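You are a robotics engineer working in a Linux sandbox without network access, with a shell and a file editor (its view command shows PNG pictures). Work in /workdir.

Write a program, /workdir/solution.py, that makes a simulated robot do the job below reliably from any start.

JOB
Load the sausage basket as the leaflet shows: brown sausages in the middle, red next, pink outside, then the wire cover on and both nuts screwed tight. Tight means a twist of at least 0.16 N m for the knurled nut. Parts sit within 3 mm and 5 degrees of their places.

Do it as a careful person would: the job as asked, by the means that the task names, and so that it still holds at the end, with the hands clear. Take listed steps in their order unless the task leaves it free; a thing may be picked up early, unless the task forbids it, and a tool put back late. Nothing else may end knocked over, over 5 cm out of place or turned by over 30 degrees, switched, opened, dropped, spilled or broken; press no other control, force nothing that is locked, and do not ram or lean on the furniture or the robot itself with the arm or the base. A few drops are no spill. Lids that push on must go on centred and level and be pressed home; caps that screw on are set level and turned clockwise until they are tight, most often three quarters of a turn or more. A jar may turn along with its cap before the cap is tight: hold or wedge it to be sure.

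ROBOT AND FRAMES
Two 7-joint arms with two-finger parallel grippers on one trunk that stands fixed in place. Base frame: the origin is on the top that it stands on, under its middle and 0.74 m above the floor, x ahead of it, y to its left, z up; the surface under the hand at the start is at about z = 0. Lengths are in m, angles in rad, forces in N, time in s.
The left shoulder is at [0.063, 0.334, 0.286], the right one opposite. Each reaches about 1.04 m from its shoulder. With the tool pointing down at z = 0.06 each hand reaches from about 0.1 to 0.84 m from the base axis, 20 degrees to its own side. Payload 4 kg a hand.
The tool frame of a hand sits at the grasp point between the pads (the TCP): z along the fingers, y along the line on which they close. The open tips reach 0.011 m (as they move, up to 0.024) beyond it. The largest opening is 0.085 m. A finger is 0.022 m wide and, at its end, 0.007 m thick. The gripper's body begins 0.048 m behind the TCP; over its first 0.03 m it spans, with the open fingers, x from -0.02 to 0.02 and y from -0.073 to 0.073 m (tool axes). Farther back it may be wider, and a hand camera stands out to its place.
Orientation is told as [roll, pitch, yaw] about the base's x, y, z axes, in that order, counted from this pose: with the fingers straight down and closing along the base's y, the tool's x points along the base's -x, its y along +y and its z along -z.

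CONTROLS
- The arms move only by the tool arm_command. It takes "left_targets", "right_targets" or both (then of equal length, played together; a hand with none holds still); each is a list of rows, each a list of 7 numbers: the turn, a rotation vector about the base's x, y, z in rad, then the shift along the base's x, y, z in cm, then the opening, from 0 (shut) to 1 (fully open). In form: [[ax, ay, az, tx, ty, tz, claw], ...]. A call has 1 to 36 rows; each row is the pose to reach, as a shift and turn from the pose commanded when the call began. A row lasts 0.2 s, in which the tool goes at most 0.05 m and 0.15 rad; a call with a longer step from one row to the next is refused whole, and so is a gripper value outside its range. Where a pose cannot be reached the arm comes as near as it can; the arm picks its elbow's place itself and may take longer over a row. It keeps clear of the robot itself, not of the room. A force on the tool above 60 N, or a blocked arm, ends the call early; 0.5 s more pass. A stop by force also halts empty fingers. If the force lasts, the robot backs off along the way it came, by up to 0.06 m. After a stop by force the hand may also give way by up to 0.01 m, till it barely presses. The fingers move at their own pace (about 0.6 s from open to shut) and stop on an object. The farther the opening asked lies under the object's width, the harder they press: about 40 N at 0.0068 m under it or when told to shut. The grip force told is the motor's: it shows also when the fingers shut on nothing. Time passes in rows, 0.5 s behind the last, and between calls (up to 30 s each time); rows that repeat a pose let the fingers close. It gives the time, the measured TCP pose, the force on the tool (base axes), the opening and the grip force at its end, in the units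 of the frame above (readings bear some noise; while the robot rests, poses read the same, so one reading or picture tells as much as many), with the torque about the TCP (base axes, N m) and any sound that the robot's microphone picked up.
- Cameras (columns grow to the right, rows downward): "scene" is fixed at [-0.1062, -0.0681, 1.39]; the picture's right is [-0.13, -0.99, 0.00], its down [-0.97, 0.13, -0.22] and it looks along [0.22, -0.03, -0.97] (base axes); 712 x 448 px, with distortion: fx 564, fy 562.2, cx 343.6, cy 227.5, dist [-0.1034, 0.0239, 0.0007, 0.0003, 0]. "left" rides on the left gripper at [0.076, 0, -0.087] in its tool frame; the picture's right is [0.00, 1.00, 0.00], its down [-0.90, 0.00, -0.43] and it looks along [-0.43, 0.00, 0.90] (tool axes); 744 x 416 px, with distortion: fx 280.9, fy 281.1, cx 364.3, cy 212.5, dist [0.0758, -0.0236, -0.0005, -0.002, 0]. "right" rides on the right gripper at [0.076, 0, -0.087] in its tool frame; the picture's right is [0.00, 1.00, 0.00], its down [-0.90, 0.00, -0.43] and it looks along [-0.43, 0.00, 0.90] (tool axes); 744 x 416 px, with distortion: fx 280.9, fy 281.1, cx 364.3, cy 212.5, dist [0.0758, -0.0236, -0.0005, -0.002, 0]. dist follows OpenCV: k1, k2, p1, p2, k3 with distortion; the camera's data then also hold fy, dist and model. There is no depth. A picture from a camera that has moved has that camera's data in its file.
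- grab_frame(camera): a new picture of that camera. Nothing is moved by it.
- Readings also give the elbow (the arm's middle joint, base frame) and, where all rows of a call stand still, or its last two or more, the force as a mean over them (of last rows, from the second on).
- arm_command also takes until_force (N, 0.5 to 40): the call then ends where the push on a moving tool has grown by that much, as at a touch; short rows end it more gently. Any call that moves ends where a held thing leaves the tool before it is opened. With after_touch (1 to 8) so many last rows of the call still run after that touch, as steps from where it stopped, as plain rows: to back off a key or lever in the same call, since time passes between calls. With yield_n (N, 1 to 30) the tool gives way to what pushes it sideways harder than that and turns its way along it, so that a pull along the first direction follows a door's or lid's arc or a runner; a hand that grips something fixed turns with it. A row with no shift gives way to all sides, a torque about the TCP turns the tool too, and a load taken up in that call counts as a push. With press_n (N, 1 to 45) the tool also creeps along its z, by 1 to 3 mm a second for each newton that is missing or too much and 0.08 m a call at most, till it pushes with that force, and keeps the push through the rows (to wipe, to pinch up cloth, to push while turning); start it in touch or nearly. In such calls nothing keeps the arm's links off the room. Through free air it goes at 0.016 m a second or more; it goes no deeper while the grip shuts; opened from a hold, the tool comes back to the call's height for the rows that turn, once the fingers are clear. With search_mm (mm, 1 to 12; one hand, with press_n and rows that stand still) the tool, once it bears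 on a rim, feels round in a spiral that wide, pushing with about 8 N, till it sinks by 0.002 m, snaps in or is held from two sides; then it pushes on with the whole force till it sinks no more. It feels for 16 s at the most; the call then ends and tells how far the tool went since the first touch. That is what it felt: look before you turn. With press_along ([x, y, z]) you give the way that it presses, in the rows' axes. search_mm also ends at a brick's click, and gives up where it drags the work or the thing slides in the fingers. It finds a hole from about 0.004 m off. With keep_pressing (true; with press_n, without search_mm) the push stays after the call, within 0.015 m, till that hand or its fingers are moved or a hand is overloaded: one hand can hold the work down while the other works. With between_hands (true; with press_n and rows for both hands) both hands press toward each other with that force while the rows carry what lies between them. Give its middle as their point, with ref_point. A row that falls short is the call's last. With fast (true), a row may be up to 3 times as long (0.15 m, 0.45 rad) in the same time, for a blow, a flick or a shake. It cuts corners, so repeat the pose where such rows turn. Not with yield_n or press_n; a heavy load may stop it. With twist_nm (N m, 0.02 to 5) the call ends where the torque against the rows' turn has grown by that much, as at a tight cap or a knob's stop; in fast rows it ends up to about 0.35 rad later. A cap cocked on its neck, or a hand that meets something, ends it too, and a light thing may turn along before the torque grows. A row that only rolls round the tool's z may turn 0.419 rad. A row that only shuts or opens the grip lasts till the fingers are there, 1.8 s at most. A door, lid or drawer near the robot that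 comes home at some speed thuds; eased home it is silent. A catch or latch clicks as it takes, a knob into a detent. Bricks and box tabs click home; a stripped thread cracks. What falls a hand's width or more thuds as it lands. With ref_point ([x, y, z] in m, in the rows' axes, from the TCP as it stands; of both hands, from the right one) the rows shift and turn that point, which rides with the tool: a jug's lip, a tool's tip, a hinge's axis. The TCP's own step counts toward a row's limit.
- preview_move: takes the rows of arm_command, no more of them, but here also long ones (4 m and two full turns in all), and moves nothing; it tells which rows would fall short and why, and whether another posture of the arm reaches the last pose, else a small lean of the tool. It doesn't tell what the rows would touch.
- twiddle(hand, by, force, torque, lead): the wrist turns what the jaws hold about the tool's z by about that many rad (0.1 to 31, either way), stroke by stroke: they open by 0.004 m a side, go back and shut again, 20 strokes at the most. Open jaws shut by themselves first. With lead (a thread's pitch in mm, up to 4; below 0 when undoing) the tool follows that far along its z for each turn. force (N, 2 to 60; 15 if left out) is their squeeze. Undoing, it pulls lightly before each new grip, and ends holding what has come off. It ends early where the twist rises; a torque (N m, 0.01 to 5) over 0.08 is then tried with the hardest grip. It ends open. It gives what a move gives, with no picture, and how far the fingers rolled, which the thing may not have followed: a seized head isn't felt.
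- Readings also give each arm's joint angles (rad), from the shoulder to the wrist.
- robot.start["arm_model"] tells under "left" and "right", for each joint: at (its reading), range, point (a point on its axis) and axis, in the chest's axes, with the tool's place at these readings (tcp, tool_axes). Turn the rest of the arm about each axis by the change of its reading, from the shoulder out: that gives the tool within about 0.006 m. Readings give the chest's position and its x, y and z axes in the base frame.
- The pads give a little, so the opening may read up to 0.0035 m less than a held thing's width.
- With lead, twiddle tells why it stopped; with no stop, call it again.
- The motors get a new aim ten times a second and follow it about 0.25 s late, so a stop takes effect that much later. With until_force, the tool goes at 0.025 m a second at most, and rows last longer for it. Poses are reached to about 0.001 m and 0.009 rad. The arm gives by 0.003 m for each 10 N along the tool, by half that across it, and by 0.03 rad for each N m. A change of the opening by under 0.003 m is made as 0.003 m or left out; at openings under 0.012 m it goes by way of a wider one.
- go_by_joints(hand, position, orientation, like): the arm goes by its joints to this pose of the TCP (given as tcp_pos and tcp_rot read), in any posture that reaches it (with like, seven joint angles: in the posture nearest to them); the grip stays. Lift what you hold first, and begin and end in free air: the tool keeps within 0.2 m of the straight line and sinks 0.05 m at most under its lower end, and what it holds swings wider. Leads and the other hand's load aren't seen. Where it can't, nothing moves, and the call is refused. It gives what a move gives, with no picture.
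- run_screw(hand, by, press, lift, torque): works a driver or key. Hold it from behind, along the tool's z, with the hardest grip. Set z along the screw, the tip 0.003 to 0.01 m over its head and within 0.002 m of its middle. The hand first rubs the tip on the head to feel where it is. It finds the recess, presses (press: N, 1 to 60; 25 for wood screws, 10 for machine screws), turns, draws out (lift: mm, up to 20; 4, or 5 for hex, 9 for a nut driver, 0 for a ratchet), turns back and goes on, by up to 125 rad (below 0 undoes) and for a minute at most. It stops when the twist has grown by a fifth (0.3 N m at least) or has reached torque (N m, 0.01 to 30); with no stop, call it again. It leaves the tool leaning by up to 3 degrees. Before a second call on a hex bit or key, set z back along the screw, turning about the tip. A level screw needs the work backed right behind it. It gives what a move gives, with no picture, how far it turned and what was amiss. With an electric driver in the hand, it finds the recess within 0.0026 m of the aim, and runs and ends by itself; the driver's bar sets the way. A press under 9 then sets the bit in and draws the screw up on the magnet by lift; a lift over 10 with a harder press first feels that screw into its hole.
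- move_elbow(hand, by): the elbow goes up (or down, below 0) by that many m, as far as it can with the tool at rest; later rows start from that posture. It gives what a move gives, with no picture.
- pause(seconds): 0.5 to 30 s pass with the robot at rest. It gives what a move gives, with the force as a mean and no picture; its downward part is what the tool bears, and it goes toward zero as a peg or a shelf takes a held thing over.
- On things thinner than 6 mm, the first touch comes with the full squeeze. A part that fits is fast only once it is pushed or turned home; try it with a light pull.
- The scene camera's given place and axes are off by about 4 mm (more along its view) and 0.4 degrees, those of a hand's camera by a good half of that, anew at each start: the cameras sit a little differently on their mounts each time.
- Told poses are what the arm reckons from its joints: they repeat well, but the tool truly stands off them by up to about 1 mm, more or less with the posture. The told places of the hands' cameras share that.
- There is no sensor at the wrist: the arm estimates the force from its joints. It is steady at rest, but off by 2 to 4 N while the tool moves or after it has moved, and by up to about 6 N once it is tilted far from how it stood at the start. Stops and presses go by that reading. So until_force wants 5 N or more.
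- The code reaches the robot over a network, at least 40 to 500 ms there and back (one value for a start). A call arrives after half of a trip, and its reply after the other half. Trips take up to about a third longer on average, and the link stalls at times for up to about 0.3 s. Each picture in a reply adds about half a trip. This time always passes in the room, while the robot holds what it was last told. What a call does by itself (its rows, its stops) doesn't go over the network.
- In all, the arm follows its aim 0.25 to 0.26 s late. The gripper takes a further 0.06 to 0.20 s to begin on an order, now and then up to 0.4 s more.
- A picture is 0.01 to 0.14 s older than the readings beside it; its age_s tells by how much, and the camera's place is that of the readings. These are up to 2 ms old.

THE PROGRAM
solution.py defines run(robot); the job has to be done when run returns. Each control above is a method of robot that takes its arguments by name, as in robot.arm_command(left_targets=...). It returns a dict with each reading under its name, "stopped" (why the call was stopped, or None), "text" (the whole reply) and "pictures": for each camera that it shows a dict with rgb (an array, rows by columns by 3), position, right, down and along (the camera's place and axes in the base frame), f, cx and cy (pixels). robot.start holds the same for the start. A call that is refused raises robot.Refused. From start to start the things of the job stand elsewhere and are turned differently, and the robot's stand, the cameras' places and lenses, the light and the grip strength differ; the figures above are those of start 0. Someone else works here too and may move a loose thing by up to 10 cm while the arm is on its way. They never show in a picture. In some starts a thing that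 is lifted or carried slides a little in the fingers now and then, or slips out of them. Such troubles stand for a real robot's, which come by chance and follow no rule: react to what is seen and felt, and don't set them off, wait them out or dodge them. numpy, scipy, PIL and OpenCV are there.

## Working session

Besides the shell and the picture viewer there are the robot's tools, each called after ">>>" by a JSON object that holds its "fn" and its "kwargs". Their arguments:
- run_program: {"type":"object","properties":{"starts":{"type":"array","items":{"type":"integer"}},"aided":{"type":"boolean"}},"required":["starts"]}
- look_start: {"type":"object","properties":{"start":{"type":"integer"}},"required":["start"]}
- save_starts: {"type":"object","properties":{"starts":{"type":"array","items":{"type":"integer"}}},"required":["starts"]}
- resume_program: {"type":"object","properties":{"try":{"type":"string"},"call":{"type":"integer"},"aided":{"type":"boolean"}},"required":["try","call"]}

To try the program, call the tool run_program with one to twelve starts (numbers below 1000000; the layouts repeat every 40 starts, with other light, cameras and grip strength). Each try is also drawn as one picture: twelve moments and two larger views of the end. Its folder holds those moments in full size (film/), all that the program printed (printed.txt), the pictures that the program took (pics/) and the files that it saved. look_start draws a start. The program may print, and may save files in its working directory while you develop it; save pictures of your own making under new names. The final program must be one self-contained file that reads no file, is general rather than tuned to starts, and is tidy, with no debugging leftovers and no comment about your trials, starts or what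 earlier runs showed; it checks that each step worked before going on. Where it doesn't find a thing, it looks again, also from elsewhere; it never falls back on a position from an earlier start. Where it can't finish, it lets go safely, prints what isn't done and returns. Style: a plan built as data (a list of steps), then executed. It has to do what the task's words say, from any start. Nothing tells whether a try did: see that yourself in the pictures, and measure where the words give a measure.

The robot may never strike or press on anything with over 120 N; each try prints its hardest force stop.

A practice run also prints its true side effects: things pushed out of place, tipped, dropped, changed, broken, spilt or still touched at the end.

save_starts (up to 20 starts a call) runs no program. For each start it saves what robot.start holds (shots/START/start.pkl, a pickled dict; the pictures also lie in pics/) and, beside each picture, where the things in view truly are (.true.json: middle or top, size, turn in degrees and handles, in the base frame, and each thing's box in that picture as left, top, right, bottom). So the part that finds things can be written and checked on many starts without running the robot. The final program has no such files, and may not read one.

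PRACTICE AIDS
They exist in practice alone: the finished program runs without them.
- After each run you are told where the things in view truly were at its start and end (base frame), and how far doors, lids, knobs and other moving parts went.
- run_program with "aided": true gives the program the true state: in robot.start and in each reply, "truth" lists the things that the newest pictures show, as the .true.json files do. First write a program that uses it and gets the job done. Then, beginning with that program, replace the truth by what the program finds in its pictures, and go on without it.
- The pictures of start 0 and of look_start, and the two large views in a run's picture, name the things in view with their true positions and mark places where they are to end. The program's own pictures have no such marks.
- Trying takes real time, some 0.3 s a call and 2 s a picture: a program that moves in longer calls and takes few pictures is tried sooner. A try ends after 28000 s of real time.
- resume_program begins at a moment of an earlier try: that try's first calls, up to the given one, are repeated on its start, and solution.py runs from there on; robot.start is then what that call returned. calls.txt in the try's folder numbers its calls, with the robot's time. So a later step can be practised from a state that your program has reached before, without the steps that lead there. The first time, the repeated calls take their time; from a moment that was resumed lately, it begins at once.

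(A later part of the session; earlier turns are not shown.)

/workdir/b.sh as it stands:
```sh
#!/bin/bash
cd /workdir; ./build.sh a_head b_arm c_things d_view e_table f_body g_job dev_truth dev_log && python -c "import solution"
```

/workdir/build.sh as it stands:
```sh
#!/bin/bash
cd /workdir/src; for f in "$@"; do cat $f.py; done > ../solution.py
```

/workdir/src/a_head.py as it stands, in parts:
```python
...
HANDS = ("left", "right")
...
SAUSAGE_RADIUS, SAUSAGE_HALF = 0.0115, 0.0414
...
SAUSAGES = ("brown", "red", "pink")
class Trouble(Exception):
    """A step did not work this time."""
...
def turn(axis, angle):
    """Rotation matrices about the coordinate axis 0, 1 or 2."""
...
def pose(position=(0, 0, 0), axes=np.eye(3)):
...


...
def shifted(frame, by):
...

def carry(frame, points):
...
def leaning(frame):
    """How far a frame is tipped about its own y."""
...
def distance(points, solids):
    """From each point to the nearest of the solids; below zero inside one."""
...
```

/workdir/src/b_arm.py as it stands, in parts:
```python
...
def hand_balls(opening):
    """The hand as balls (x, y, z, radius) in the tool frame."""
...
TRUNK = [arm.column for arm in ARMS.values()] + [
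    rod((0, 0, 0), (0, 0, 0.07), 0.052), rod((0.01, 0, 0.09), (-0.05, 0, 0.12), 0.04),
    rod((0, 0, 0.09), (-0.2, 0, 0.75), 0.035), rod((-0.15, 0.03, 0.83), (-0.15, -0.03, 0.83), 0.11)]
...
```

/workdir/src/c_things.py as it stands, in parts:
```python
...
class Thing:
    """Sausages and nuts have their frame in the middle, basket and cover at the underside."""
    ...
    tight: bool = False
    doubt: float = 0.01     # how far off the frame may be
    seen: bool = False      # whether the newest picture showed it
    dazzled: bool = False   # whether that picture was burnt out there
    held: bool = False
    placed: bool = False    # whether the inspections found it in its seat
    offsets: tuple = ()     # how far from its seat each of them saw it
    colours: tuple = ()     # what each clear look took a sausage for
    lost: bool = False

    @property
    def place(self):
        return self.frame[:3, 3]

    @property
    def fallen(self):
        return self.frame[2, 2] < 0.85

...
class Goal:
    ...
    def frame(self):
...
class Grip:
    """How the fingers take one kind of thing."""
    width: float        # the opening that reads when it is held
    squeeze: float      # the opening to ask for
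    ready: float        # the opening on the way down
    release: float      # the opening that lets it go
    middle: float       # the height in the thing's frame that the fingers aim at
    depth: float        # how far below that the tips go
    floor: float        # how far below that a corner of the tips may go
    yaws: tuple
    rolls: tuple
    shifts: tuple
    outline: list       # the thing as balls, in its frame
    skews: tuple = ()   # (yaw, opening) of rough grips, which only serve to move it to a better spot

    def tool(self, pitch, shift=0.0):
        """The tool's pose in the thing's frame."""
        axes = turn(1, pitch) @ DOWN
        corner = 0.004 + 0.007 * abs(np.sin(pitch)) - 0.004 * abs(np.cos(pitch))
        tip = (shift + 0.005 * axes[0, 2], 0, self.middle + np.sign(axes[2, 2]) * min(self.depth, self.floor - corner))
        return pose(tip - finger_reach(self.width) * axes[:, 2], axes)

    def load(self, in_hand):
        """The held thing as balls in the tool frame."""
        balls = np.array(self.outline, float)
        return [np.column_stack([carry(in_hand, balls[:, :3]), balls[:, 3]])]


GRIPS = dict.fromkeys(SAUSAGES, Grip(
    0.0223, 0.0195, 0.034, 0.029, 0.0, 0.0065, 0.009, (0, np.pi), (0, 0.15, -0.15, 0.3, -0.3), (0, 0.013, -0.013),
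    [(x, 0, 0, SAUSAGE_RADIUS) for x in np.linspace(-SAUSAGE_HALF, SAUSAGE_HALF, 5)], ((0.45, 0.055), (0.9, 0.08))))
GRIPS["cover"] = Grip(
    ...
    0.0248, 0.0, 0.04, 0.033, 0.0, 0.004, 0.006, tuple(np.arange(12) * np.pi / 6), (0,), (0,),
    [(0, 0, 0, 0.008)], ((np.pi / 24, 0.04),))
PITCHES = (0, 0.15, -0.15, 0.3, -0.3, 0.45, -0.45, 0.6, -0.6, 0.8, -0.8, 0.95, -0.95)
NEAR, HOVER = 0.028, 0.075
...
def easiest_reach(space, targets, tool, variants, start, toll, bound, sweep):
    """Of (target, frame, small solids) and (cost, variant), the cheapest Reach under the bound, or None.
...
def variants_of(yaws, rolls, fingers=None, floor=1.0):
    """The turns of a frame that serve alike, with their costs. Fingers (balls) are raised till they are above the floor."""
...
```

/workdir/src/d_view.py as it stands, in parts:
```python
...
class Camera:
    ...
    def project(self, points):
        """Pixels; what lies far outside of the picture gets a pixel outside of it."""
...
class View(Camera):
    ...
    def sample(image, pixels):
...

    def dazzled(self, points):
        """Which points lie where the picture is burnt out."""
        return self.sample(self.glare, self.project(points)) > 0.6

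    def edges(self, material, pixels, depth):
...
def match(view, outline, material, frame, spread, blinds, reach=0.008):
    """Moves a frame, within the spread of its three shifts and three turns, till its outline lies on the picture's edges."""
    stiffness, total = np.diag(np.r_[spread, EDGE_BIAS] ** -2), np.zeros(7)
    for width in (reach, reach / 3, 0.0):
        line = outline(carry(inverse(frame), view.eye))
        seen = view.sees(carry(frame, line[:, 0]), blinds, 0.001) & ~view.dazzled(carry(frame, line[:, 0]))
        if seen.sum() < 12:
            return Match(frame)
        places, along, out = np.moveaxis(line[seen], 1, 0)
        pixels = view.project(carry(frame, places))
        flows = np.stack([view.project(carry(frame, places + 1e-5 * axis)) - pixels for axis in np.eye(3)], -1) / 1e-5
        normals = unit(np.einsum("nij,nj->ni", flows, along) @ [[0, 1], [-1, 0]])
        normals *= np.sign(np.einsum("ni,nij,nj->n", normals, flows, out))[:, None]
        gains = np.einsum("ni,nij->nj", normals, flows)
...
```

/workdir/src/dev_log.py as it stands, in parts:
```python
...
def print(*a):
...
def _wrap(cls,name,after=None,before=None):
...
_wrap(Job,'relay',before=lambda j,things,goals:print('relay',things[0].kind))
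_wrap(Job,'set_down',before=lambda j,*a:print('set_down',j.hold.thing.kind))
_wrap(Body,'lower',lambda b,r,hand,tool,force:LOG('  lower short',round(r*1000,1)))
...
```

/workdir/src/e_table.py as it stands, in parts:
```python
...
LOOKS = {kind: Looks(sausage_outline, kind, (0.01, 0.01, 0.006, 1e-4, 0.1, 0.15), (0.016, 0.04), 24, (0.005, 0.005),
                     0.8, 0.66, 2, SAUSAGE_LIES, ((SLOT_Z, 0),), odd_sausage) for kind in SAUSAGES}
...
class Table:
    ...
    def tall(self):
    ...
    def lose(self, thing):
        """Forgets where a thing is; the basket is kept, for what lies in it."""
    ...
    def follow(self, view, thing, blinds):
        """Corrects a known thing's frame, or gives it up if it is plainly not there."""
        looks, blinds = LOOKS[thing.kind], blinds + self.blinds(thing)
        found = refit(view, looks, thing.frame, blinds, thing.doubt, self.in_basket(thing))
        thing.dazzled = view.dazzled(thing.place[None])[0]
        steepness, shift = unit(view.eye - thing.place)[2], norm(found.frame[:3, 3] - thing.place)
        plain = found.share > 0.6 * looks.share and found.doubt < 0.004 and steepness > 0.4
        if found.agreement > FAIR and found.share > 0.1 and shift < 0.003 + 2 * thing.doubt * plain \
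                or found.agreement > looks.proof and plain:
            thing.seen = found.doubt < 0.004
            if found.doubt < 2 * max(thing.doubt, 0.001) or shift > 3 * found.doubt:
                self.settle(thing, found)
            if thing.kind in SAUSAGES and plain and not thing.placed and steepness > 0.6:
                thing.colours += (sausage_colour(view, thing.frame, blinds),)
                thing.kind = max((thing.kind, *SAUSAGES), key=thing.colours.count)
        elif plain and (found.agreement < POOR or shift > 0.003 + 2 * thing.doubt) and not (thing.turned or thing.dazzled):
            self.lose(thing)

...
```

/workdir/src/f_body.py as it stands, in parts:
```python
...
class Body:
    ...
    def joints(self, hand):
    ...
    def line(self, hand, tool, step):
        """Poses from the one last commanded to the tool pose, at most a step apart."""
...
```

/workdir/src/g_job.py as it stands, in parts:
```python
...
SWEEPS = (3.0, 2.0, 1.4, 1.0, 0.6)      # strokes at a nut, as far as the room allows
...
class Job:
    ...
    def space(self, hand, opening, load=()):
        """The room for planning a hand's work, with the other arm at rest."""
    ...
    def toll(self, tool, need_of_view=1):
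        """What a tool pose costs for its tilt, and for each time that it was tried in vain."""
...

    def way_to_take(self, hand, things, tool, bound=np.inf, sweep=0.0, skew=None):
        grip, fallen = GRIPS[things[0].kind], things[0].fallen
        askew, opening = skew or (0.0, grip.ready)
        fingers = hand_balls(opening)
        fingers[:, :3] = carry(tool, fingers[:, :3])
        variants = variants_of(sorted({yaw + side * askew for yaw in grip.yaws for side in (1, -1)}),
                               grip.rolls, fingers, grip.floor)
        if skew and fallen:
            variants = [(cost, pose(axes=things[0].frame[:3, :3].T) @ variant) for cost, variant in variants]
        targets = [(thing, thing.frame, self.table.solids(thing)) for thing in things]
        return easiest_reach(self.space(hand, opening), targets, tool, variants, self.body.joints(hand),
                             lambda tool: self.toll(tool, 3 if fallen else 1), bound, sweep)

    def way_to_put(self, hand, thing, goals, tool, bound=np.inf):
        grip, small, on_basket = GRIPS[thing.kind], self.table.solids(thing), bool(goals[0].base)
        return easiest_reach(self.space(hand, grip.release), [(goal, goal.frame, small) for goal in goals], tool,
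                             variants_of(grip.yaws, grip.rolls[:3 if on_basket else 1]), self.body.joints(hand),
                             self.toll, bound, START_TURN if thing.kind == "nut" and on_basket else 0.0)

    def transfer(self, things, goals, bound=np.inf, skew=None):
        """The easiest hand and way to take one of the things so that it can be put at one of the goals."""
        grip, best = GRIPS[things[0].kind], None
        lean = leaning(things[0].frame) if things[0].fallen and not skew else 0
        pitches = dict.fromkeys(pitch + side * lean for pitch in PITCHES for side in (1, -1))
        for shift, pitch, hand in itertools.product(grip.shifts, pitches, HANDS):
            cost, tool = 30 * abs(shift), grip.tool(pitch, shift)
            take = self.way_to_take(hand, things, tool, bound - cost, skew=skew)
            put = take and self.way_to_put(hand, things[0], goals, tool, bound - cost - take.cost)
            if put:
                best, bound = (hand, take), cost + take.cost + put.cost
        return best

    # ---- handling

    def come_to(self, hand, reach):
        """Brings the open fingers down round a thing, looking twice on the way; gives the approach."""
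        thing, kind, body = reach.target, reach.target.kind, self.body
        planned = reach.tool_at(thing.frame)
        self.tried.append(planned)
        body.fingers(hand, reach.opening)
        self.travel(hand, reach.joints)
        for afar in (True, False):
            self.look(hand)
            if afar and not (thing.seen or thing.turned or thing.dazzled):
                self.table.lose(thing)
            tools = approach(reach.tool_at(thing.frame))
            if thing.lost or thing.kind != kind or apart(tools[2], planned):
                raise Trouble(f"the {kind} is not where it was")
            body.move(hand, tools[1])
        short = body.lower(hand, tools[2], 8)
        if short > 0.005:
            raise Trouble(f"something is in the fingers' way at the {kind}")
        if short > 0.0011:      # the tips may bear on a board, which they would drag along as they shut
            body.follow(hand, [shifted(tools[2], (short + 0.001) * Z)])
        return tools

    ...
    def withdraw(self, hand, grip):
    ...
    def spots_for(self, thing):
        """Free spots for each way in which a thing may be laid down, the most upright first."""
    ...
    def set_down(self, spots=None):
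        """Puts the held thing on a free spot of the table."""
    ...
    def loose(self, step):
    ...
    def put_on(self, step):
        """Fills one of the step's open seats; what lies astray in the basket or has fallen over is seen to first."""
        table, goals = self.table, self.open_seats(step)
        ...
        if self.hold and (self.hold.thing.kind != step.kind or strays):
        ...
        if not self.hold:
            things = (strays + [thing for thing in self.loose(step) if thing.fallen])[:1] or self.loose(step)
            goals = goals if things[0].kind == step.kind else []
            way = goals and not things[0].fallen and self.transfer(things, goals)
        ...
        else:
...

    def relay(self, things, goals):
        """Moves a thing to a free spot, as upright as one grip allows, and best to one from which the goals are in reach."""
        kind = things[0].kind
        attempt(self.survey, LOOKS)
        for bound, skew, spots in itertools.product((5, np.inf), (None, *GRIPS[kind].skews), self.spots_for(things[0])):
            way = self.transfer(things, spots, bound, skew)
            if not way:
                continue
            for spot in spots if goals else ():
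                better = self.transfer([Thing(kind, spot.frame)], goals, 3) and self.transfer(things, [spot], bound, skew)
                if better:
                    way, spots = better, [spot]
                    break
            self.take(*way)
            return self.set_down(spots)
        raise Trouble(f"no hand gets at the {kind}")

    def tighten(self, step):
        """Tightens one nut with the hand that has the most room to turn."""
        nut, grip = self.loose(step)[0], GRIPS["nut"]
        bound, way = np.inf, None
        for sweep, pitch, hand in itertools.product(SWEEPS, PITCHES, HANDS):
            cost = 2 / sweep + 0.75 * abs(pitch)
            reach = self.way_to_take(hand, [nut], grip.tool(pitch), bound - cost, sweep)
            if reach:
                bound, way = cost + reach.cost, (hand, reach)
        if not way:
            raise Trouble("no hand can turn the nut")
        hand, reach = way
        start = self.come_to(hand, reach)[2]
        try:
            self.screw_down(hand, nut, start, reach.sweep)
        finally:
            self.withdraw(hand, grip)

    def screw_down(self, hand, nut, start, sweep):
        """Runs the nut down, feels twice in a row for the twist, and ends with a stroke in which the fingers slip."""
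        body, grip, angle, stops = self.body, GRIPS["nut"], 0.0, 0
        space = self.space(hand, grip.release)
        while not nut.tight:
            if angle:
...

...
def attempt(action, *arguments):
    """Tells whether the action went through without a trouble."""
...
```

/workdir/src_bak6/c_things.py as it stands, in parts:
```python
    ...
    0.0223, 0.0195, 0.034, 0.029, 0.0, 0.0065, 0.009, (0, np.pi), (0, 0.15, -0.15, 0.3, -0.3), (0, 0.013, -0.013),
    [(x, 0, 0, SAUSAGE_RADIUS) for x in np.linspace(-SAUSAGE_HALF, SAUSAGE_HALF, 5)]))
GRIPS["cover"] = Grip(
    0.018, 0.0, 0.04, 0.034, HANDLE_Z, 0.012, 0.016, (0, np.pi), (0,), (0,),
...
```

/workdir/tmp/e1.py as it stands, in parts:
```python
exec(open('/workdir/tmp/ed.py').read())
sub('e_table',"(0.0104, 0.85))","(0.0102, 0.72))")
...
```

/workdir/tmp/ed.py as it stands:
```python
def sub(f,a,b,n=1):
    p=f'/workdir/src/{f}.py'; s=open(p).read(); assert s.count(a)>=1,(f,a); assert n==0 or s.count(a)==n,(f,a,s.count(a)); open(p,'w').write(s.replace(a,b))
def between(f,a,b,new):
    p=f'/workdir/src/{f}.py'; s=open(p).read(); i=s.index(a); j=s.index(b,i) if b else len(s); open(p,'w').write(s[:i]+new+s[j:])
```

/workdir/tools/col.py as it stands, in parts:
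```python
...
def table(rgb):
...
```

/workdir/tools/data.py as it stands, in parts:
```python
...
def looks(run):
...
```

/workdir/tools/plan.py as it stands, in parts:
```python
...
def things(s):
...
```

```bash
cd /workdir; python tools/endstate.py runs/031*; grep -n -A70 'relay pink' runs/031_start36/log.txt | cut -c1-170 | head -90; ls runs/031_start36/pics | tail -5; cat tmp/pics.py tools/lib.py
```

```text
runs/031_start1 OK  9 max 1.5 mm 0 deg
runs/031_start25 OK  9 max 1.9 mm 0 deg
runs/031_start29 OK  9 max 1.5 mm 0 deg
runs/031_start31 OK  9 max 2.2 mm 1 deg chor-[-1.  2.  0.]
runs/031_start36 BAD 9 max 295.4 mm 5 deg pork+[ 56.5  18.  -14. ] wire-[  2.9 155.1 -39. ] knur-[ 95.8 200.9 -43.5] knur+[ 77.4 281.7 -43.5]
runs/031_start9 ?? list index out of range
79:PRINT relay pink
80-  look32 r t377 z0.14 miss[] pi(0.1,0.6,-0.6,0.4°)
81-  look33 r t379 z0.06 miss[] pi(0.1,0.7,-0.5,0.3°)
82-  lower short -0.3
83-take right pink open 0.022 F 6.5 cost 1.2 pitch -0.0
84-PRINT set_down pink
85-   stop go_by_joints stopped (right hand): the held thing left the tool; the commanded pose
86-PRINT stopped (right hand): the held thing left the tool; the commanded pose is now the measured one
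87-  LOSE pink [ 215.6 -591.9  130.9]
88-PRINT the pink is not in the fingers
89-  look34 r t401 z0.31 miss[] co(-0.9,0.0,0.6,-0.5°) ba(-0.2,0.1,-0.3,-0.4°)
90-  look35 r t408 z0.25 miss[] co(-0.3,1.3,-0.5,-0.2°) ba(-0.8,0.4,-0.8,-0.3°)
91-inspect br[19.5  1.  26.9]P re[57.7  1.  25.7]P re[-58.2   0.4  25.7]P br[-19.9   0.9  27. ]P pi[-94.5   1.   26.2]P
92-  look36 r t418 z0.13 miss[] pi(0.1,0.1,-0.5,0.6°)
93-  look37 r t420 z0.06 miss[] pi(0.1,0.3,-0.4,0.4°)
94-  lower short -0.6
95-take right pink open 0.0223 F 10.8 cost 2.4 pitch 0.56
96-   stop go_by_joints stopped (right hand): the held thing left the tool; the commanded pose
97-PRINT stopped (right hand): the held thing left the tool; the commanded pose is now the measured one
98-  LOSE pink [ 258.8 -529.   148.3]
99-PRINT the pink is not in the fingers
100-  look38 r t435 z0.28 miss[] co(-1.3,1.0,-0.1,-0.2°) ba(-1.8,0.4,-0.5,-0.3°)
101-  look39 r t439 z0.21 miss[] co(-0.6,1.0,-0.1,-0.2°) ba(-1.1,-0.1,-0.6,-0.3°)
102-inspect br[19.5  0.9 27. ]P re[57.7  0.9 25.7]P re[-58.1   0.3  25.7]P br[-20.1   0.7  27. ]P pi[-94.5   1.   26.2]P
103-  look40 r t446 z0.12 miss[] co(-0.6,1.6,0.1,-0.2°) ba(-1.1,1.2,-0.1,-0.4°) pi(-0.3,0.0,-0.3,-0.3°)
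104-  look41 r t448 z0.06 miss[] ba(-0.9,0.8,0.1,-0.3°) pi(-0.4,-0.4,-0.2,-0.3°)
105-   stop arm_command stopped in row 10 (right hand): the force on the tool changed by as mu
106-   stop arm_command stopped in row 3 (right hand): the force on the tool changed by as muc
107-  lower short 6.3
108-PRINT something is in the fingers' way at the pink
109-  look42 r t459 z0.23 miss[] co(-1.0,0.6,0.1,-0.2°) ba(-0.5,-0.3,-0.3,-0.3°)
110-inspect br[19.6 -0.2 27. ]P re[57.5 -0.  25.8]P re[-58.2  -0.3  25.8]P br[-20.   -0.4  27.1]P pi[-94.3   0.   26.2]P
111-  look43 r t463 z0.13 miss[] co(-1.1,1.0,0.2,-0.2°) ba(-1.2,0.9,-0.3,-0.2°) pi(-0.8,-0.2,-0.1,0.6°)
112-  look44 r t465 z0.06 miss[] co(-0.8,0.9,0.4,-0.2°) ba(-0.8,1.0,-0.1,-0.3°) pi(-0.6,-0.3,-0.1,0.6°)
113-   stop arm_command stopped in row 10 (right hand): the force on the tool changed by as mu
114-   stop arm_command stopped in row 2 (right hand): the force on the tool changed by as muc
115-  lower short 5.6
116-PRINT something is in the fingers' way at the pink
117-  look45 r t476 z0.23 miss[] co(-0.9,1.1,-0.1,-0.2°) ba(-0.3,0.5,-0.8,-0.4°)
118-inspect br[19.9 -0.5 27. ]P re[57.7  0.  25.9]P re[-58.   -0.6  25.9]P br[-19.7  -0.7  27.1]P pi[-94.2  -0.2  26.3]P
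119-  look46 r t488 z0.12 miss[] ba(-2.3,1.1,-0.5,-0.3°) pi(0.1,0.2,-0.1,0.5°)
120-  look47 r t490 z0.06 miss[] ba(-1.4,0.6,0.1,-0.4°) pi(0.3,0.1,-0.1,0.5°)
121-   stop arm_command stopped in row 10 (right hand): the force on the tool changed by as mu
122-   stop arm_command stopped in row 2 (right hand): the force on the tool changed by as muc
123-  lower short 5.9
124-PRINT something is in the fingers' way at the pink
125-  look48 r t501 z0.25 miss[] co(0.5,1.0,-0.2,-0.1°) ba(-0.1,0.2,-0.9,0.6°)
126-inspect br[19.6  0.6 26.9]P re[57.6  0.8 25.9]P re[-58.3   0.2  25.9]P br[-20.    0.6  27. ]P pi[-94.6   0.7  26.3]P
127-  look49 r t510 z0.12 miss[] co(-0.6,1.1,0.1,-0.3°) ba(-1.5,1.0,-0.3,0.3°) pi(-0.8,-0.1,-0.1,0.1°)
128-  look50 r t512 z0.06 miss[] ba(-1.1,1.2,-0.1,0.5°) pi(-0.7,0.2,-0.1,0.0°)
129-   stop arm_command stopped in row 6 (right hand): the force on the tool changed by as muc
130-   stop arm_command stopped in row 7 (right hand): the force on the tool changed by as muc
131-  lower short 6.2
132-PRINT something is in the fingers' way at the pink
133-  look51 r t525 z0.22 miss[] co(-0.7,0.8,0.1,-0.2°) ba(-0.4,0.1,-0.1,0.3°)
134-inspect br[19.7  0.  27. ]P re[57.6  0.4 26. ]P re[-58.   -0.2  25.9]P br[-19.8  -0.2  27. ]P pi[-94.1   0.3  26.3]P
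135-  look52 r t532 z0.13 miss[] co(-1.1,1.4,0.3,-0.2°) ba(-0.8,1.3,0.2,0.4°) pi(-0.9,0.3,-0.1,0.0°)
136-  look53 r t534 z0.06 miss[] co(-0.6,1.3,0.1,-0.2°) ba(-0.4,1.3,0.1,0.4°) pi(-0.4,0.2,-0.3,0.0°)
137-   stop arm_command stopped in row 10 (right hand): the force on the tool changed by as mu
138-   stop arm_command stopped in row 3 (right hand): the force on the tool changed by as muc
139-  lower short 5.9
140-PRINT something is in the fingers' way at the pink
141-  look54 r t545 z0.23 miss[] co(-0.6,0.8,-0.0,-0.2°) ba(0.1,0.5,-0.5,0.3°)
142-inspect br[20.  -0.6 27. ]P re[57.9 -0.  26. ]P re[-57.7  -0.6  26. ]P br[-19.4  -0.7  27. ]P pi[-93.9  -0.2  26.3]P
143-  look55 r t557 z0.12 miss[] ba(-1.6,1.1,-0.3,0.3°) pi(0.3,0.4,-0.4,-0.1°)
144-  look56 r t559 z0.06 miss[] ba(-1.5,0.9,-0.0,0.4°) pi(0.0,0.5,-0.4,-0.1°)
145-   stop arm_command stopped in row 10 (right hand): the force on the tool changed by as mu
146-   stop arm_command stopped in row 3 (right hand): the force on the tool changed by as muc
147-  lower short 6.2
148-PRINT something is in the fingers' way at the pink
149-  look57 r t570 z0.24 miss[] co(0.3,1.3,-0.1,-0.2°) ba(-0.3,0.7,-0.8,0.4°)
356_right.png
358_right.json
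358_right.png
360_right.json
360_right.png
exec(open('/workdir/tools/lib.py').read())
ims=[]
for spec in sys.argv[1:]:
    run,I=spec.split(':'); I=list(map(int,I.split(',')))
    for r in recs(run):
        if r['i'] in I: im=cv2.resize(r['picture']['rgb'],(558,312),interpolation=cv2.INTER_AREA); cv2.putText(im,f"{r['i']}{r['camera'][0]}",(2,16),0,0.6,(255,0,0),2); ims.append(im)
sheet(ims,2)
import sys,os,time; sys.path.insert(0,'/workdir/tools')
for _f in os.environ.get('SRC','a_head b_arm c_things d_view e_table dev_truth').split(): exec(compile(open(f'/workdir/src/{_f}.py').read(),_f,'exec'))
from data import *
np.set_printoptions(precision=2,suppress=True,linewidth=200)
def tool_of(r,h=None):
    h=h or r['camera']; return pose(r['reply'][h+'_tcp_pos'],Rotation.from_euler('xyz',r['reply'][h+'_tcp_rot']).as_matrix()@DOWN)
def draw(view,im,outline,frame,blinds=(),s=1,org=(0,0),col=(0,255,0)):
    line=outline(carry(inverse(frame),view.eye)); P=carry(frame,line[:,0]); seen=view.sees(P,blinds,0.001); uv=view.project(P)
    for p,k in zip(uv,seen):
        if p[0]>-50: cv2.circle(im,tuple(np.round(((p-org+0.5)*s-0.5)*16).astype(int).tolist()),14,col if k else (255,0,255),-1,cv2.LINE_AA,4)
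def zoom(rgb,x0,y0,w,h,s,g=0.75):
    im=cv2.copyMakeBorder(rgb,300,300,300,300,cv2.BORDER_CONSTANT)[y0+300:y0+h+300,x0+300:x0+w+300]
    return cv2.resize((255*(im/255.)**g).astype(np.uint8),None,fx=s,fy=s,interpolation=cv2.INTER_CUBIC)
def sheet(ims,cols,f='/workdir/tmp/g.png'):
    while len(ims)%cols: ims.append(np.zeros_like(ims[0]))
    cv2.imwrite(f,np.vstack([np.hstack(ims[i:i+cols]) for i in range(0,len(ims),cols)])[...,::-1])
def delta(a,b):
    d=inverse(a)@b; return np.r_[d[:3,3]*1000,np.degrees(Rotation.from_matrix(d[:3,:3]).as_rotvec())]
def resid(view,outline,material,frame,blinds=(),R=4):
    """per point: place, way out, offset of the nearest clear edge in mm, strength"""
    line=outline(carry(inverse(frame),view.eye)); seen=view.sees(carry(frame,line[:,0]),blinds,0.001); places,along,out=np.moveaxis(line[seen],1,0)
    if not seen.any(): return np.zeros((0,3,3)),np.zeros(0),np.zeros(0),np.zeros((0,3)),np.zeros(0,int)
    pixels=view.project(carry(frame,places)); flows=np.stack([view.project(carry(frame,places+1e-5*a))-pixels for a in np.eye(3)],-1)/1e-5
    n=unit(np.einsum("nij,nj->ni",flows,along)@[[0,1],[-1,0]]); n*=np.sign(np.einsum("ni,nij,nj->n",n,flows,out))[:,None]; g=np.einsum("ni,nij->nj",n,flows)
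    o=np.arange(-2*R-6,2*R+7)/2; e=view.edges(material,pixels[:,None]+o[:,None]*n[:,None],4); k=(e*np.exp(-.5*(o/R*1.5)**2)).argmax(1); w=e*(abs(o-o[k][:,None])<=1)
    return line[seen],(w@o)/(w.sum(1)+1e-9)/norm(g)*1000,e[np.arange(len(k)),k],unit(g),np.nonzero(seen)[0]
def calib(n):
    st=pickle.load(open(f'/workdir/shots/{n}/start.pkl','rb')) if n<40 else None; out={}
    for h in HANDS:
        v=View(st['pictures'][h]); T=tool_of(dict(reply=st),h); loc=inverse(v.frame)@T; line=pad_outline(st[h+'_opening'])
        L=np.stack([carry(loc,line[:,0]),line[:,1]@loc[:3,:3].T,line[:,2]@loc[:3,:3].T],1)
        m=max([match(v,lambda e:L,None,moved(v.frame,np.r_[dx,dy,0,0,0,0]),[.004]*3+[.004]*3,[],0.005) for dx in(0,.003,-.003) for dy in(0,.003,-.003)],key=lambda m:m.agreement)
        out[h]=(inverse(m.frame@loc)@v.frame,inverse(m.frame)@v.frame)
    return out
LOOK={'basket':(basket_outline,'dark',[.008,.008,.002,.006,.006,.05]),'cover':(cover_outline,'pale',[.008,.008,.002,.01,.01,.05]),'nut':(nut_outline,'brass',[.008,.008,.002,.01,.01,1e-4])}
LOOK.update({k:(sausage_outline,k,[.008,.008,.005,1e-4,.1,.15]) for k in SAUSAGES})
def scenes(runs=RUNS,which=0):
    for run in runs:
        M=calib(int(run.split('start')[1])%40)
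        for r in looks(run):
            h=r['camera']
            if h=='scene': continue
            T=tool_of(r); v=View(r['picture'],T@M[h][0] if which==0 else Camera(r['picture']).frame@M[h][1])
            bl=finger_blinds(T,r['reply'][h+'_opening'])+TRUNK+[s for a in HANDS for s in ARMS[a].solids(np.array(r['reply'][a+'_joint angles']))[:2 if a==h else 5]]
            things=to_things(r['truth'])[0]
            for t in things:
                t.held=bool(r['held']) and r['held'][1]==t.kind and norm(carry(t.frame,GRIPS[t.kind].middle*Z)-carry(T,0.02*Z))<0.03
                t.bl=bl+[s for u in things if u is not t for s in u.blinds()]+(t.solids()[1:] if t.kind=='cover' else [])
            r['run']=run; yield r,v,T,things
def recs(run):
    """the looks of a recorded run: (record, view, tool, true things)"""
    R=pickle.load(open(f'/workdir/runs/{run}/rec.pkl','rb')); st=R[0][2]; reply=st; n=0
    M={h:true_mount(st['pictures'][h],tool_of(dict(reply=st),h),st[h+'_opening']) for h in HANDS}
    for name,k,rep in R[1:]:
        if isinstance(rep,str): continue
        if name!='grab_frame': reply=rep; continue
        n+=1; h=k['camera']; r=dict(camera=h,reply=reply,picture=rep['pictures'][h],truth=rep.get('truth',[]),name=f'{run}:{n}',i=n,run=run)
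        r['bl']=finger_blinds(tool_of(r),reply[h+'_opening'])+TRUNK+[s for a in HANDS for s in ARMS[a].solids(np.array(reply[a+'_joint angles']))[:2 if a==h else 5]]
        r['view']=lambda r=r,h=h:View(r['picture'],tool_of(r)@M[h]); yield r
```

```bash
cd /workdir; python tmp/pics.py 031_start36:39,41,44,50
```

```text
(no output)
```

View /workdir/tmp/g.png

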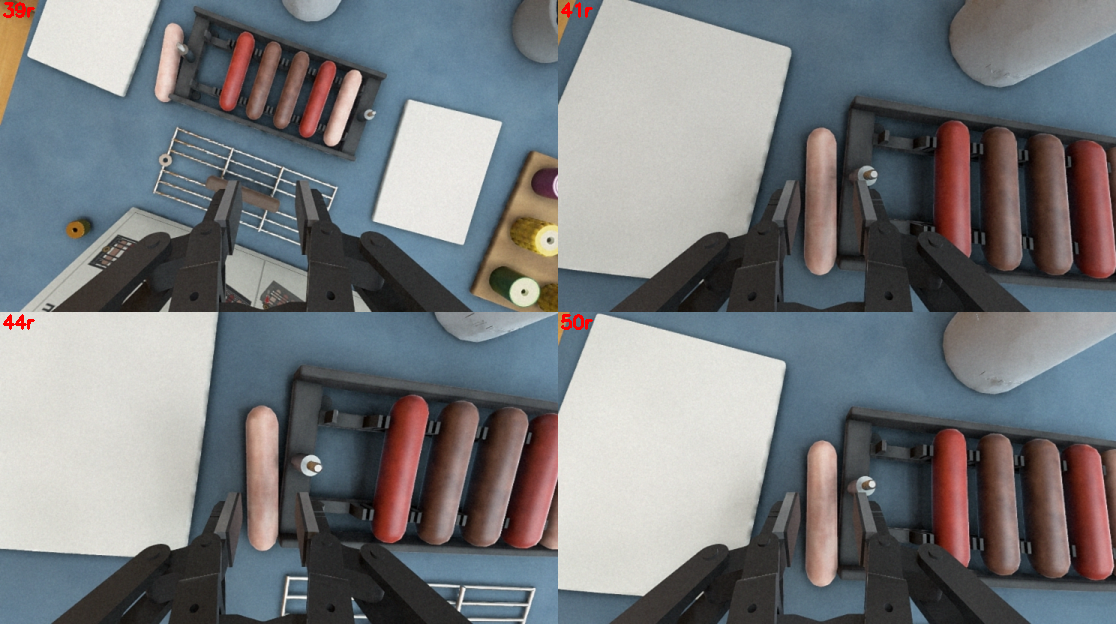

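```bash
cd /workdir; grep -B7 -A1 "fingers' way" runs/031_start29/log.txt runs/031_start9/log.txt | cut -d/ -f3 | cut -c8-150; grep -B8 "is not in the fingers" runs/031_start29/log.txt | cut -c1-150;  grep -B4 "not where\|refused" runs/031_start{9,25,1}/log.txt | cut -d/ -f2- | cut -c5-170
```

```text
-  look2 r t46 z0.24 miss[] ba(-0.4,0.1,-0.9,-0.9°)
-inspect
-  look3 r t58 z0.13 miss[] ba(0.4,1.2,-0.9,-0.9°) co(0.7,-0.4,-0.2,-0.2°) br(0.3,-0.8,-0.6,-0.1°)
-  look4 r t60 z0.06 miss[]
-   stop arm_command stopped in row 7 (right hand): the force on the tool changed by as muc
-   stop arm_command stopped in row 4 (right hand): the force on the tool changed by as muc
-  lower short 17.6
:PRINT something is in the fingers' way at the brown
-  look5 r t72 z0.23 miss[] ba(0.0,-0.2,-1.6,-0.8°) co(-0.2,-1.2,-0.3,-0.4°)

-  look6 l t105 z0.22 miss[] ba(-0.4,-0.3,-0.2,-0.2°) co(-0.0,-0.1,-0.4,-0.2°)
-inspect
-  look7 l t111 z0.13 miss[] ba(0.3,-1.0,-0.2,-0.3°) co(0.7,-0.2,-0.4,-0.2°) br(0.2,-0.0,-0.6,0.2°)
-  look8 l t115 z0.06 miss[] ba(0.1,-1.1,-0.0,-0.5°) co(0.9,0.2,-0.2,-0.2°) br(0.2,0.6,-0.5,0.4°)
-   stop arm_command stopped in row 9 (left hand): the force on the tool changed by as much
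-   stop arm_command stopped in row 3 (left hand): the force on the tool changed by as much
-  lower short 11.9
:PRINT something is in the fingers' way at the brown
-  look9 l t128 z0.23 miss[] ba(0.0,-0.2,-1.1,-0.4°) co(0.0,-0.2,-0.6,-0.3°)
-inspect
-  look10 l t143 z0.13 miss[] ba(-0.7,0.0,-1.0,-0.4°) co(0.7,0.6,-0.6,-0.2°) br(0.3,0.4,-0.6,0.2°)
-  look11 l t146 z0.06 miss[] ba(-1.1,-0.2,-0.6,-0.3°) co(1.0,0.8,-0.4,-0.1°) br(0.2,0.5,-0.1,0.4°)
-   stop arm_command stopped in row 9 (left hand): the force on the tool changed by as much
-   stop arm_command stopped in row 4 (left hand): the force on the tool changed by as much
-  lower short 12.9
:PRINT something is in the fingers' way at the brown
-  look12 l t167 z0.23 miss[] ba(0.1,-0.1,-1.3,-0.4°) co(0.2,-0.0,-0.6,-0.3°)
  lower short 1.5
withdraw []
  look10 r t115 z0.21 miss[] ba(-0.5,-1.4,-0.9,-0.7°) co(0.1,-1.6,-0.2,-0.2°)
inspect br[19.4  0.6 25.6]P
  look11 r t122 z0.12 miss[] ba(0.4,0.5,-0.9,-0.9°) co(0.3,-0.4,-0.2,-0.3°)
  look12 r t124 z0.06 miss[]
  lower short -0.4
  LOSE brown [ 377.7 -713.8   19.4]
PRINT the brown is not in the fingers
start9/log.txt-inspect br[-18.3   0.4  25.4]P
start9/log.txt-  look18 r t224 z0.14 miss[] co(0.2,-0.2,-0.1,-0.2°) br(-0.6,-0.1,-0.6,-0.1°)
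start9/log.txt-  LOSE brown [ 435.4 -508.1   11.4]
start9/log.txt-  look19 r t227 z0.06 miss[] br(0.2,0.2,-0.3,0.2°)
start9/log.txt:PRINT the brown is not where it was

start25/log.txt-  look19 r t180 z0.12 miss[] ba(0.4,-0.7,-0.1,0.5°) re(0.4,0.0,-0.9,-0.6°)
start25/log.txt-  look20 r t182 z0.06 miss[] ba(1.2,-1.1,-0.2,0.6°) re(0.9,-0.4,-0.8,-0.4°)
start25/log.txt-  lower short 0.3
start25/log.txt-take right red open 0.0228 F 9.8 cost 0.6 pitch 0.56
start25/log.txt:PRINT go_by_joints was refused: it found no way there; nothing moved

start25/log.txt-inspect br[-20.1   2.   26.7]P br[19.5  0.8 26.7]P re[56.5  1.  26.4]P re[-57.    1.2  26.2]P
start25/log.txt-  look24 r t228 z0.13 miss[] pi(0.7,1.3,-0.3,0.1°)
start25/log.txt-  LOSE pink [ 440.7 -272.7   11.7]
start25/log.txt-  look25 r t230 z0.06 miss[] pi(1.1,0.6,0.2,-0.1°)
start25/log.txt:PRINT the pink is not where it was

start1/log.txt-inspect
start1/log.txt-  look5 l t84 z0.14 miss[] ba(0.4,-0.9,-1.1,-0.4°) br(-0.1,-0.0,-0.3,0.0°)
start1/log.txt-  LOSE brown [215.9  44.   19.7]
start1/log.txt-  look6 l t87 z0.06 miss[] ba(0.2,-2.0,-0.9,-0.6°) br(0.1,-0.1,-0.1,-0.4°)
start1/log.txt:PRINT the brown is not where it was
```

```bash
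cd /workdir; python tmp/pics.py 031_start29:3,4,11,12 031_start9:8,19 031_start25:25 031_start1:6
```

```text
(no output)
```

View /workdir/tmp/g.png

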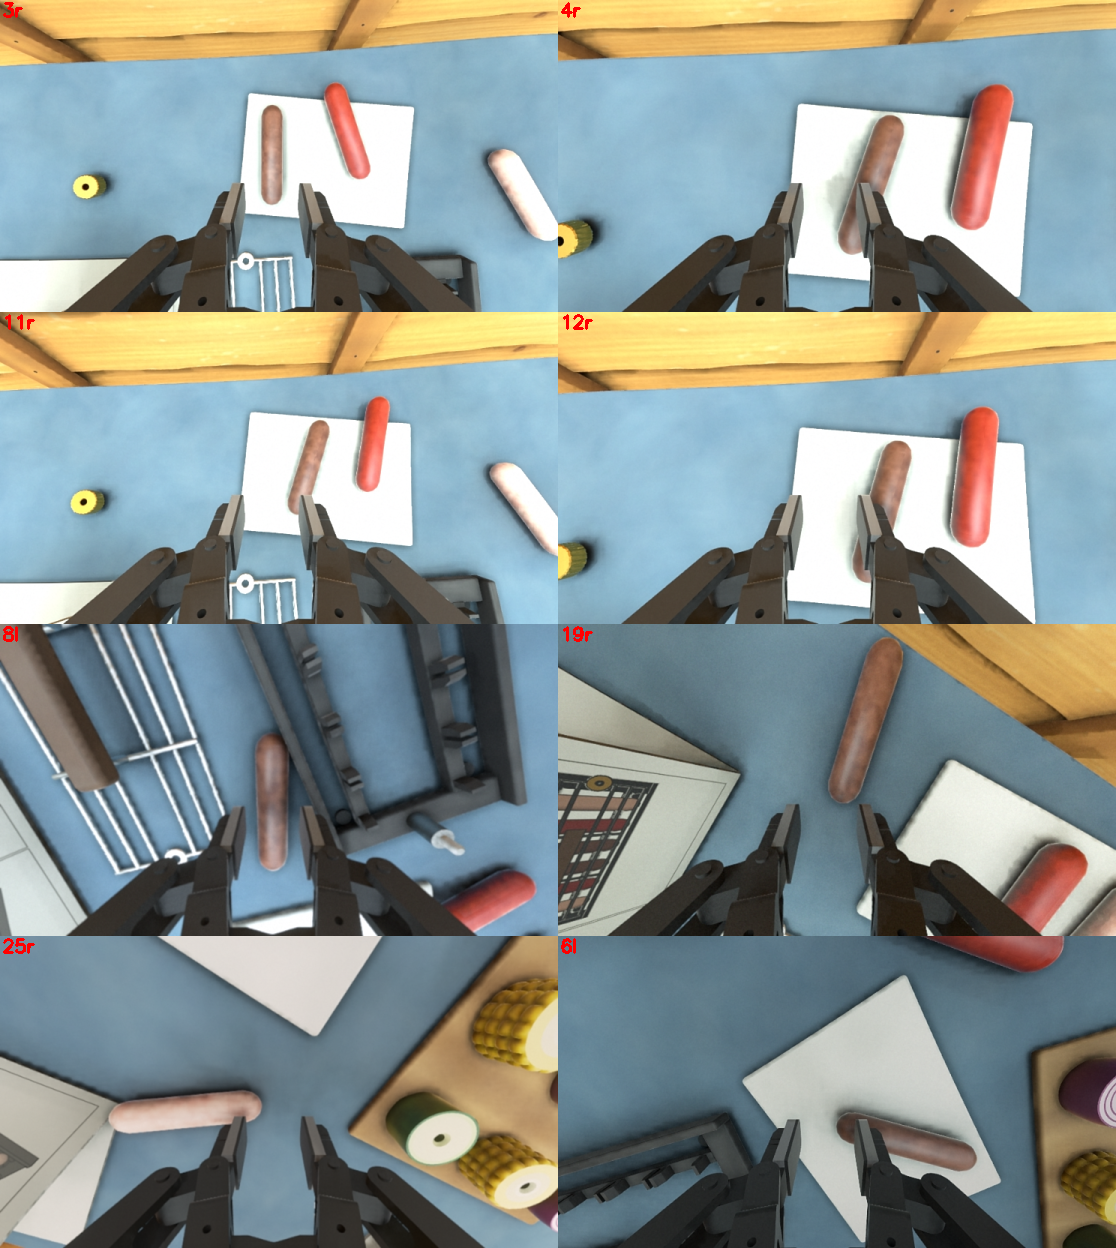

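```bash
cd /workdir; cat > tmp/e2.py <<'EOF'
exec(open('/workdir/tmp/ed.py').read())
sub('c_things',"""    skews: tuple = ()   # (yaw, opening) of rough grips, which only serve to move it to a better spot
""","""    rough: bool = False     # whether it only serves to move the thing to a better spot
""")
sub('c_things',", ((0.45, 0.055), (0.9, 0.08))))",")")
sub('c_things',", ((np.pi / 24, 0.04),))",")")
sub('c_things',"PITCHES = (","""ROUGH_GRIPS = dict.fromkeys(SAUSAGES, [     # wide fingers set askew turn a sausage their way as they shut
    replace(GRIPS["red"], ready=opening, yaws=(skew, -skew, np.pi + skew, np.pi - skew), rough=True)
    for skew, opening in ((0.45, 0.055), (0.9, 0.08))])
ROUGH_GRIPS["nut"] = [replace(GRIPS["nut"], yaws=tuple(np.arange(24) * np.pi / 12), rough=True)]
TIPS_ON_SAUSAGE = Grip(0.0, 0.0, 0.0, 0.0, SAUSAGE_RADIUS, 0.002, 0.002, (0, np.pi), (0,), (0,), [])
PITCHES = (""")
sub('c_things',"""    lost: bool = False
""","""    hemmed: bool = False    # whether the fingers met something on their way round it
    lost: bool = False
""")
between('g_job',"    def way_to_take","    def way_to_put",'''    def way_to_take(self, hand, things, grip, tool, bound, sweep=0.0):
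        fallen, fingers = things[0].fallen, hand_balls(grip.ready)
        fingers[:, :3] = carry(tool, fingers[:, :3])
        variants = variants_of(grip.yaws, grip.rolls, fingers, grip.floor)
        if grip.rough and fallen:
            variants = [(cost, pose(axes=things[0].frame[:3, :3].T) @ variant) for cost, variant in variants]
        shutting = [hand_balls(opening) for opening in np.arange(grip.ready, grip.release, -0.012)[1:]]
        targets = [(thing, thing.frame, self.table.solids(thing)) for thing in things]
        return easiest_reach(self.space(hand, grip.ready, shutting), targets, tool, variants, self.body.joints(hand),
                             lambda tool: self.toll(tool, 3 if fallen else 1), bound, sweep)

''')
between('g_job',"    def transfer","    # ---- handling",'''    def transfer(self, things, goals, bound=np.inf, grip=None):
        """The easiest hand and way to take one of the things so that it can be put at one of the goals."""
        grip, best = grip or GRIPS[things[0].kind], None
        lean = leaning(things[0].frame) if things[0].fallen and not grip.rough else 0
        pitches = dict.fromkeys(pitch + side * lean for pitch in PITCHES for side in (1, -1))
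        for shift, pitch, hand in itertools.product(grip.shifts, pitches, HANDS):
            cost, tool = 30 * abs(shift), grip.tool(pitch, shift)
            take = self.way_to_take(hand, things, grip, tool, bound - cost)
            put = take and self.way_to_put(hand, things[0], goals, tool, bound - cost - take.cost)
            if put:
                best, bound = (hand, take), cost + take.cost + put.cost
        return best

    def way_to_work(self, thing, grip, sweeps=(0.0,)):
        """The easiest hand and way to work at a thing where it lies, with the most room to turn."""
        bound, best = np.inf, None
        for sweep, pitch, hand in itertools.product(sweeps, PITCHES, HANDS):
            cost = 0.75 * abs(pitch) + (sweep and 2 / sweep)
            reach = self.way_to_take(hand, [thing], grip, grip.tool(pitch), bound - cost, sweep)
            if reach:
                bound, best = cost + reach.cost, (hand, reach)
        if not best:
            raise Trouble(f"no hand gets at the {thing.kind}")
        return best

''')
sub('g_job',"""        if short > 0.005:
""","""        if short > 0.005:
            thing.hemmed = kind in SAUSAGES
            if not (thing.seen or thing.turned):
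                self.table.lose(thing)
""")
between('g_job',"    def relay","    def screw_down",'''    def relay(self, things, goals):
        """Moves a thing to a free spot, as upright as one grip allows, and best to one from which the goals are in reach."""
        kind = things[0].kind
        attempt(self.survey, LOOKS)
        grips = [GRIPS[kind], *ROUGH_GRIPS.get(kind, ())]
        for bound, grip, spots in itertools.product((5, np.inf), grips, self.spots_for(things[0])):
            way = self.transfer(things, spots, bound, grip)
            if not way:
                continue
            for spot in spots if goals else ():
                better = self.transfer([Thing(kind, spot.frame)], goals, 3) and self.transfer(things, [spot], bound, grip)
                if better:
                    way, spots = better, [spot]
                    break
            self.take(*way)
            return self.set_down(spots)
        things[0].hemmed = kind in SAUSAGES
        raise Trouble(f"no hand gets at the {kind}")

    def roll_clear(self, sausage):
        """Rolls a sausage under the tips of the shut fingers toward its freer side."""
        body, solids = self.body, self.table.solids(sausage) + self.table.tall() + TRUNK
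        sausage.hemmed = False
        hand, reach = self.way_to_work(sausage, TIPS_ON_SAUSAGE)
        start = self.come_to(hand, reach)[2]
        spine = carry(sausage.frame, np.outer((-SAUSAGE_HALF, 0, SAUSAGE_HALF), X))
        way = max(np.outer((0.025, -0.025), sausage.frame[:3, 1]), key=lambda way: distance(spine + way, solids).min())
        body.follow(hand, [start])
        body.follow(hand, body.line(hand, shifted(start, way), 0.004))
        sausage.frame, sausage.doubt = shifted(sausage.frame, way / 2), 0.01
        self.withdraw(hand, TIPS_ON_SAUSAGE)

    def tighten(self, step):
        """Screws one of the nuts tight."""
        nut, grip = self.loose(step)[0], GRIPS["nut"]
        hand, reach = self.way_to_work(nut, grip, SWEEPS)
        start = self.come_to(hand, reach)[2]
        try:
            self.screw_down(hand, nut, start, reach.sweep)
        finally:
            self.withdraw(hand, grip)

''')
sub('g_job',"""            things = (strays + [thing for thing in self.loose(step) if thing.fallen])[:1] or self.loose(step)
""","""            things = (strays + [thing for thing in self.loose(step) if thing.fallen or thing.hemmed])[:1] or self.loose(step)
            if things[0].hemmed:
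                return self.roll_clear(things[0])
""")
# glare only hides what is light
sub('d_view','''    def dazzled(self, points):
        """Which points lie where the picture is burnt out."""
        return self.sample(self.glare, self.project(points)) > 0.6
''','''    def dazzled(self, points, material="pink"):
        """At which points a light material could hide in a burnt-out part of the picture."""
        return (self.sample(self.glare, self.project(points)) > 0.6) & (material in ("pink", "pale"))
''')
sub('d_view',"~view.dazzled(carry(frame, line[:, 0]))","~view.dazzled(carry(frame, line[:, 0]), material)")
sub('e_table',"view.dazzled(thing.place[None])[0]","view.dazzled(thing.place[None], looks.material)[0]")
sub('dev_log',"_wrap(Job,'set_down'","_wrap(Job,'roll_clear',before=lambda j,t:print('roll',t.kind,(t.place*1000).round()))\n_wrap(Job,'set_down'")
EOF
python tmp/e2.py && ./b.sh; grep -n "" runs/031_start36/calls.txt | sed -n 170,190p | cut -c1-150; cat src/exp7.py
```

```text
170:170 401.4 s grab_frame
171:171 405.3 s go_by_joints
172:172 407.9 s go_by_joints
173:173 408.1 s grab_frame
174:174 417.7 s go_by_joints
175:175 417.8 s grab_frame
176:176 419.7 s arm_command
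177:177 419.8 s grab_frame
178:178 421.1 s arm_command
179:179 423.7 s arm_command
180:180 424.7 s arm_command
181:181 426.2 s arm_command
182:182 427.8 s arm_command
183:183 430.3 s go_by_joints
184:184 431.5 s arm_command
185:185 434.6 s go_by_joints
186:186 434.7 s grab_frame
187:187 439.3 s go_by_joints
188:188 439.4 s grab_frame
189:189 443.4 s go_by_joints
190:190 445.7 s go_by_joints

def _run(robot):
    job=Job(robot); attempt(job.survey,LOOKS); T=job.table; body=job.body
    def report(tag):
        LOG('==',tag,'known',[(t.place*1000,round(np.degrees(leaning(t.frame)))) for t in T.of('nut')],'true',[(t.place*1000,t.tilt) for t in to_things(_S['truth'])[0] if t.kind=='nut'])
    def far(n):
        for h in (0.3,0.38):
            job.look(job.vantage(n.place[None]+np.zeros((2,3)),np.ones(2),h)); report('far')
    def lay(n,lie):
        spots=T.free_spots(n,lie); way=job.transfer([n],spots)
        if not way: raise Trouble('no way')
        job.take(*way); report('taken'); job.set_down(spots); report(f'laid {lie}'); far(n)
    for i in (1,2,1,0,3,0):
        try:
            job.survey(['nut'])
            n=min(T.of('nut'),key=lambda t:norm(t.place-_S.get('last',T.basket.place)))
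            lay(n,NUT_LIES[i]); _S['last']=n.place
        except Trouble as e:
            print(e); attempt(job.recover)
    attempt(job.finish)Traceback (most recent call last):
  File "<string>", line 1, in <module>
    import solution
  File "/workdir/solution.py", line 391
    GRIPS = dict.fromkeys(SAUSAGES, Grip(
                         ^
SyntaxError: '(' was never closed
```

```bash
cd /workdir; python - <<'EOF'
exec(open('/workdir/tmp/ed.py').read())
sub('c_things',"np.linspace(-SAUSAGE_HALF, SAUSAGE_HALF, 5)])\n","np.linspace(-SAUSAGE_HALF, SAUSAGE_HALF, 5)]))\n")
EOF
./b.sh; grep -n -A14 '^GRIPS = ' src/c_things.py | cut -c1-140
```

```text
100:GRIPS = dict.fromkeys(SAUSAGES, Grip(
101-    0.0223, 0.0195, 0.034, 0.029, 0.0, 0.0065, 0.009, (0, np.pi), (0, 0.15, -0.15, 0.3, -0.3), (0, 0.013, -0.013),
102-    [(x, 0, 0, SAUSAGE_RADIUS) for x in np.linspace(-SAUSAGE_HALF, SAUSAGE_HALF, 5)]))
103-GRIPS["cover"] = Grip(
104-    0.018, 0.0, 0.04, 0.034, HANDLE_Z, 0.012, 0.016, (0, np.pi), (0,), (0,),
105-    [(x, y, 0.003, 0.003) for x in np.linspace(-0.134, 0.134, 7) for y in (-0.05, 0.05)])
106-GRIPS["nut"] = Grip(
107-    0.0248, 0.0, 0.04, 0.033, 0.0, 0.004, 0.006, tuple(np.arange(12) * np.pi / 6), (0,), (0,),
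108-    [(0, 0, 0, 0.008)])
109-ROUGH_GRIPS = dict.fromkeys(SAUSAGES, [     # wide fingers set askew turn a sausage their way as they shut
110-    replace(GRIPS["red"], ready=opening, yaws=(skew, -skew, np.pi + skew, np.pi - skew), rough=True)
111-    for skew, opening in ((0.45, 0.055), (0.9, 0.08))])
112-ROUGH_GRIPS["nut"] = [replace(GRIPS["nut"], yaws=tuple(np.arange(24) * np.pi / 12), rough=True)]
113-TIPS_ON_SAUSAGE = Grip(0.0, 0.0, 0.0, 0.0, SAUSAGE_RADIUS, 0.002, 0.002, (0, np.pi), (0,), (0,), [])
114-PITCHES = (0, 0.15, -0.15, 0.3, -0.3, 0.45, -0.45, 0.6, -0.6, 0.8, -0.8, 0.95, -0.95)
```

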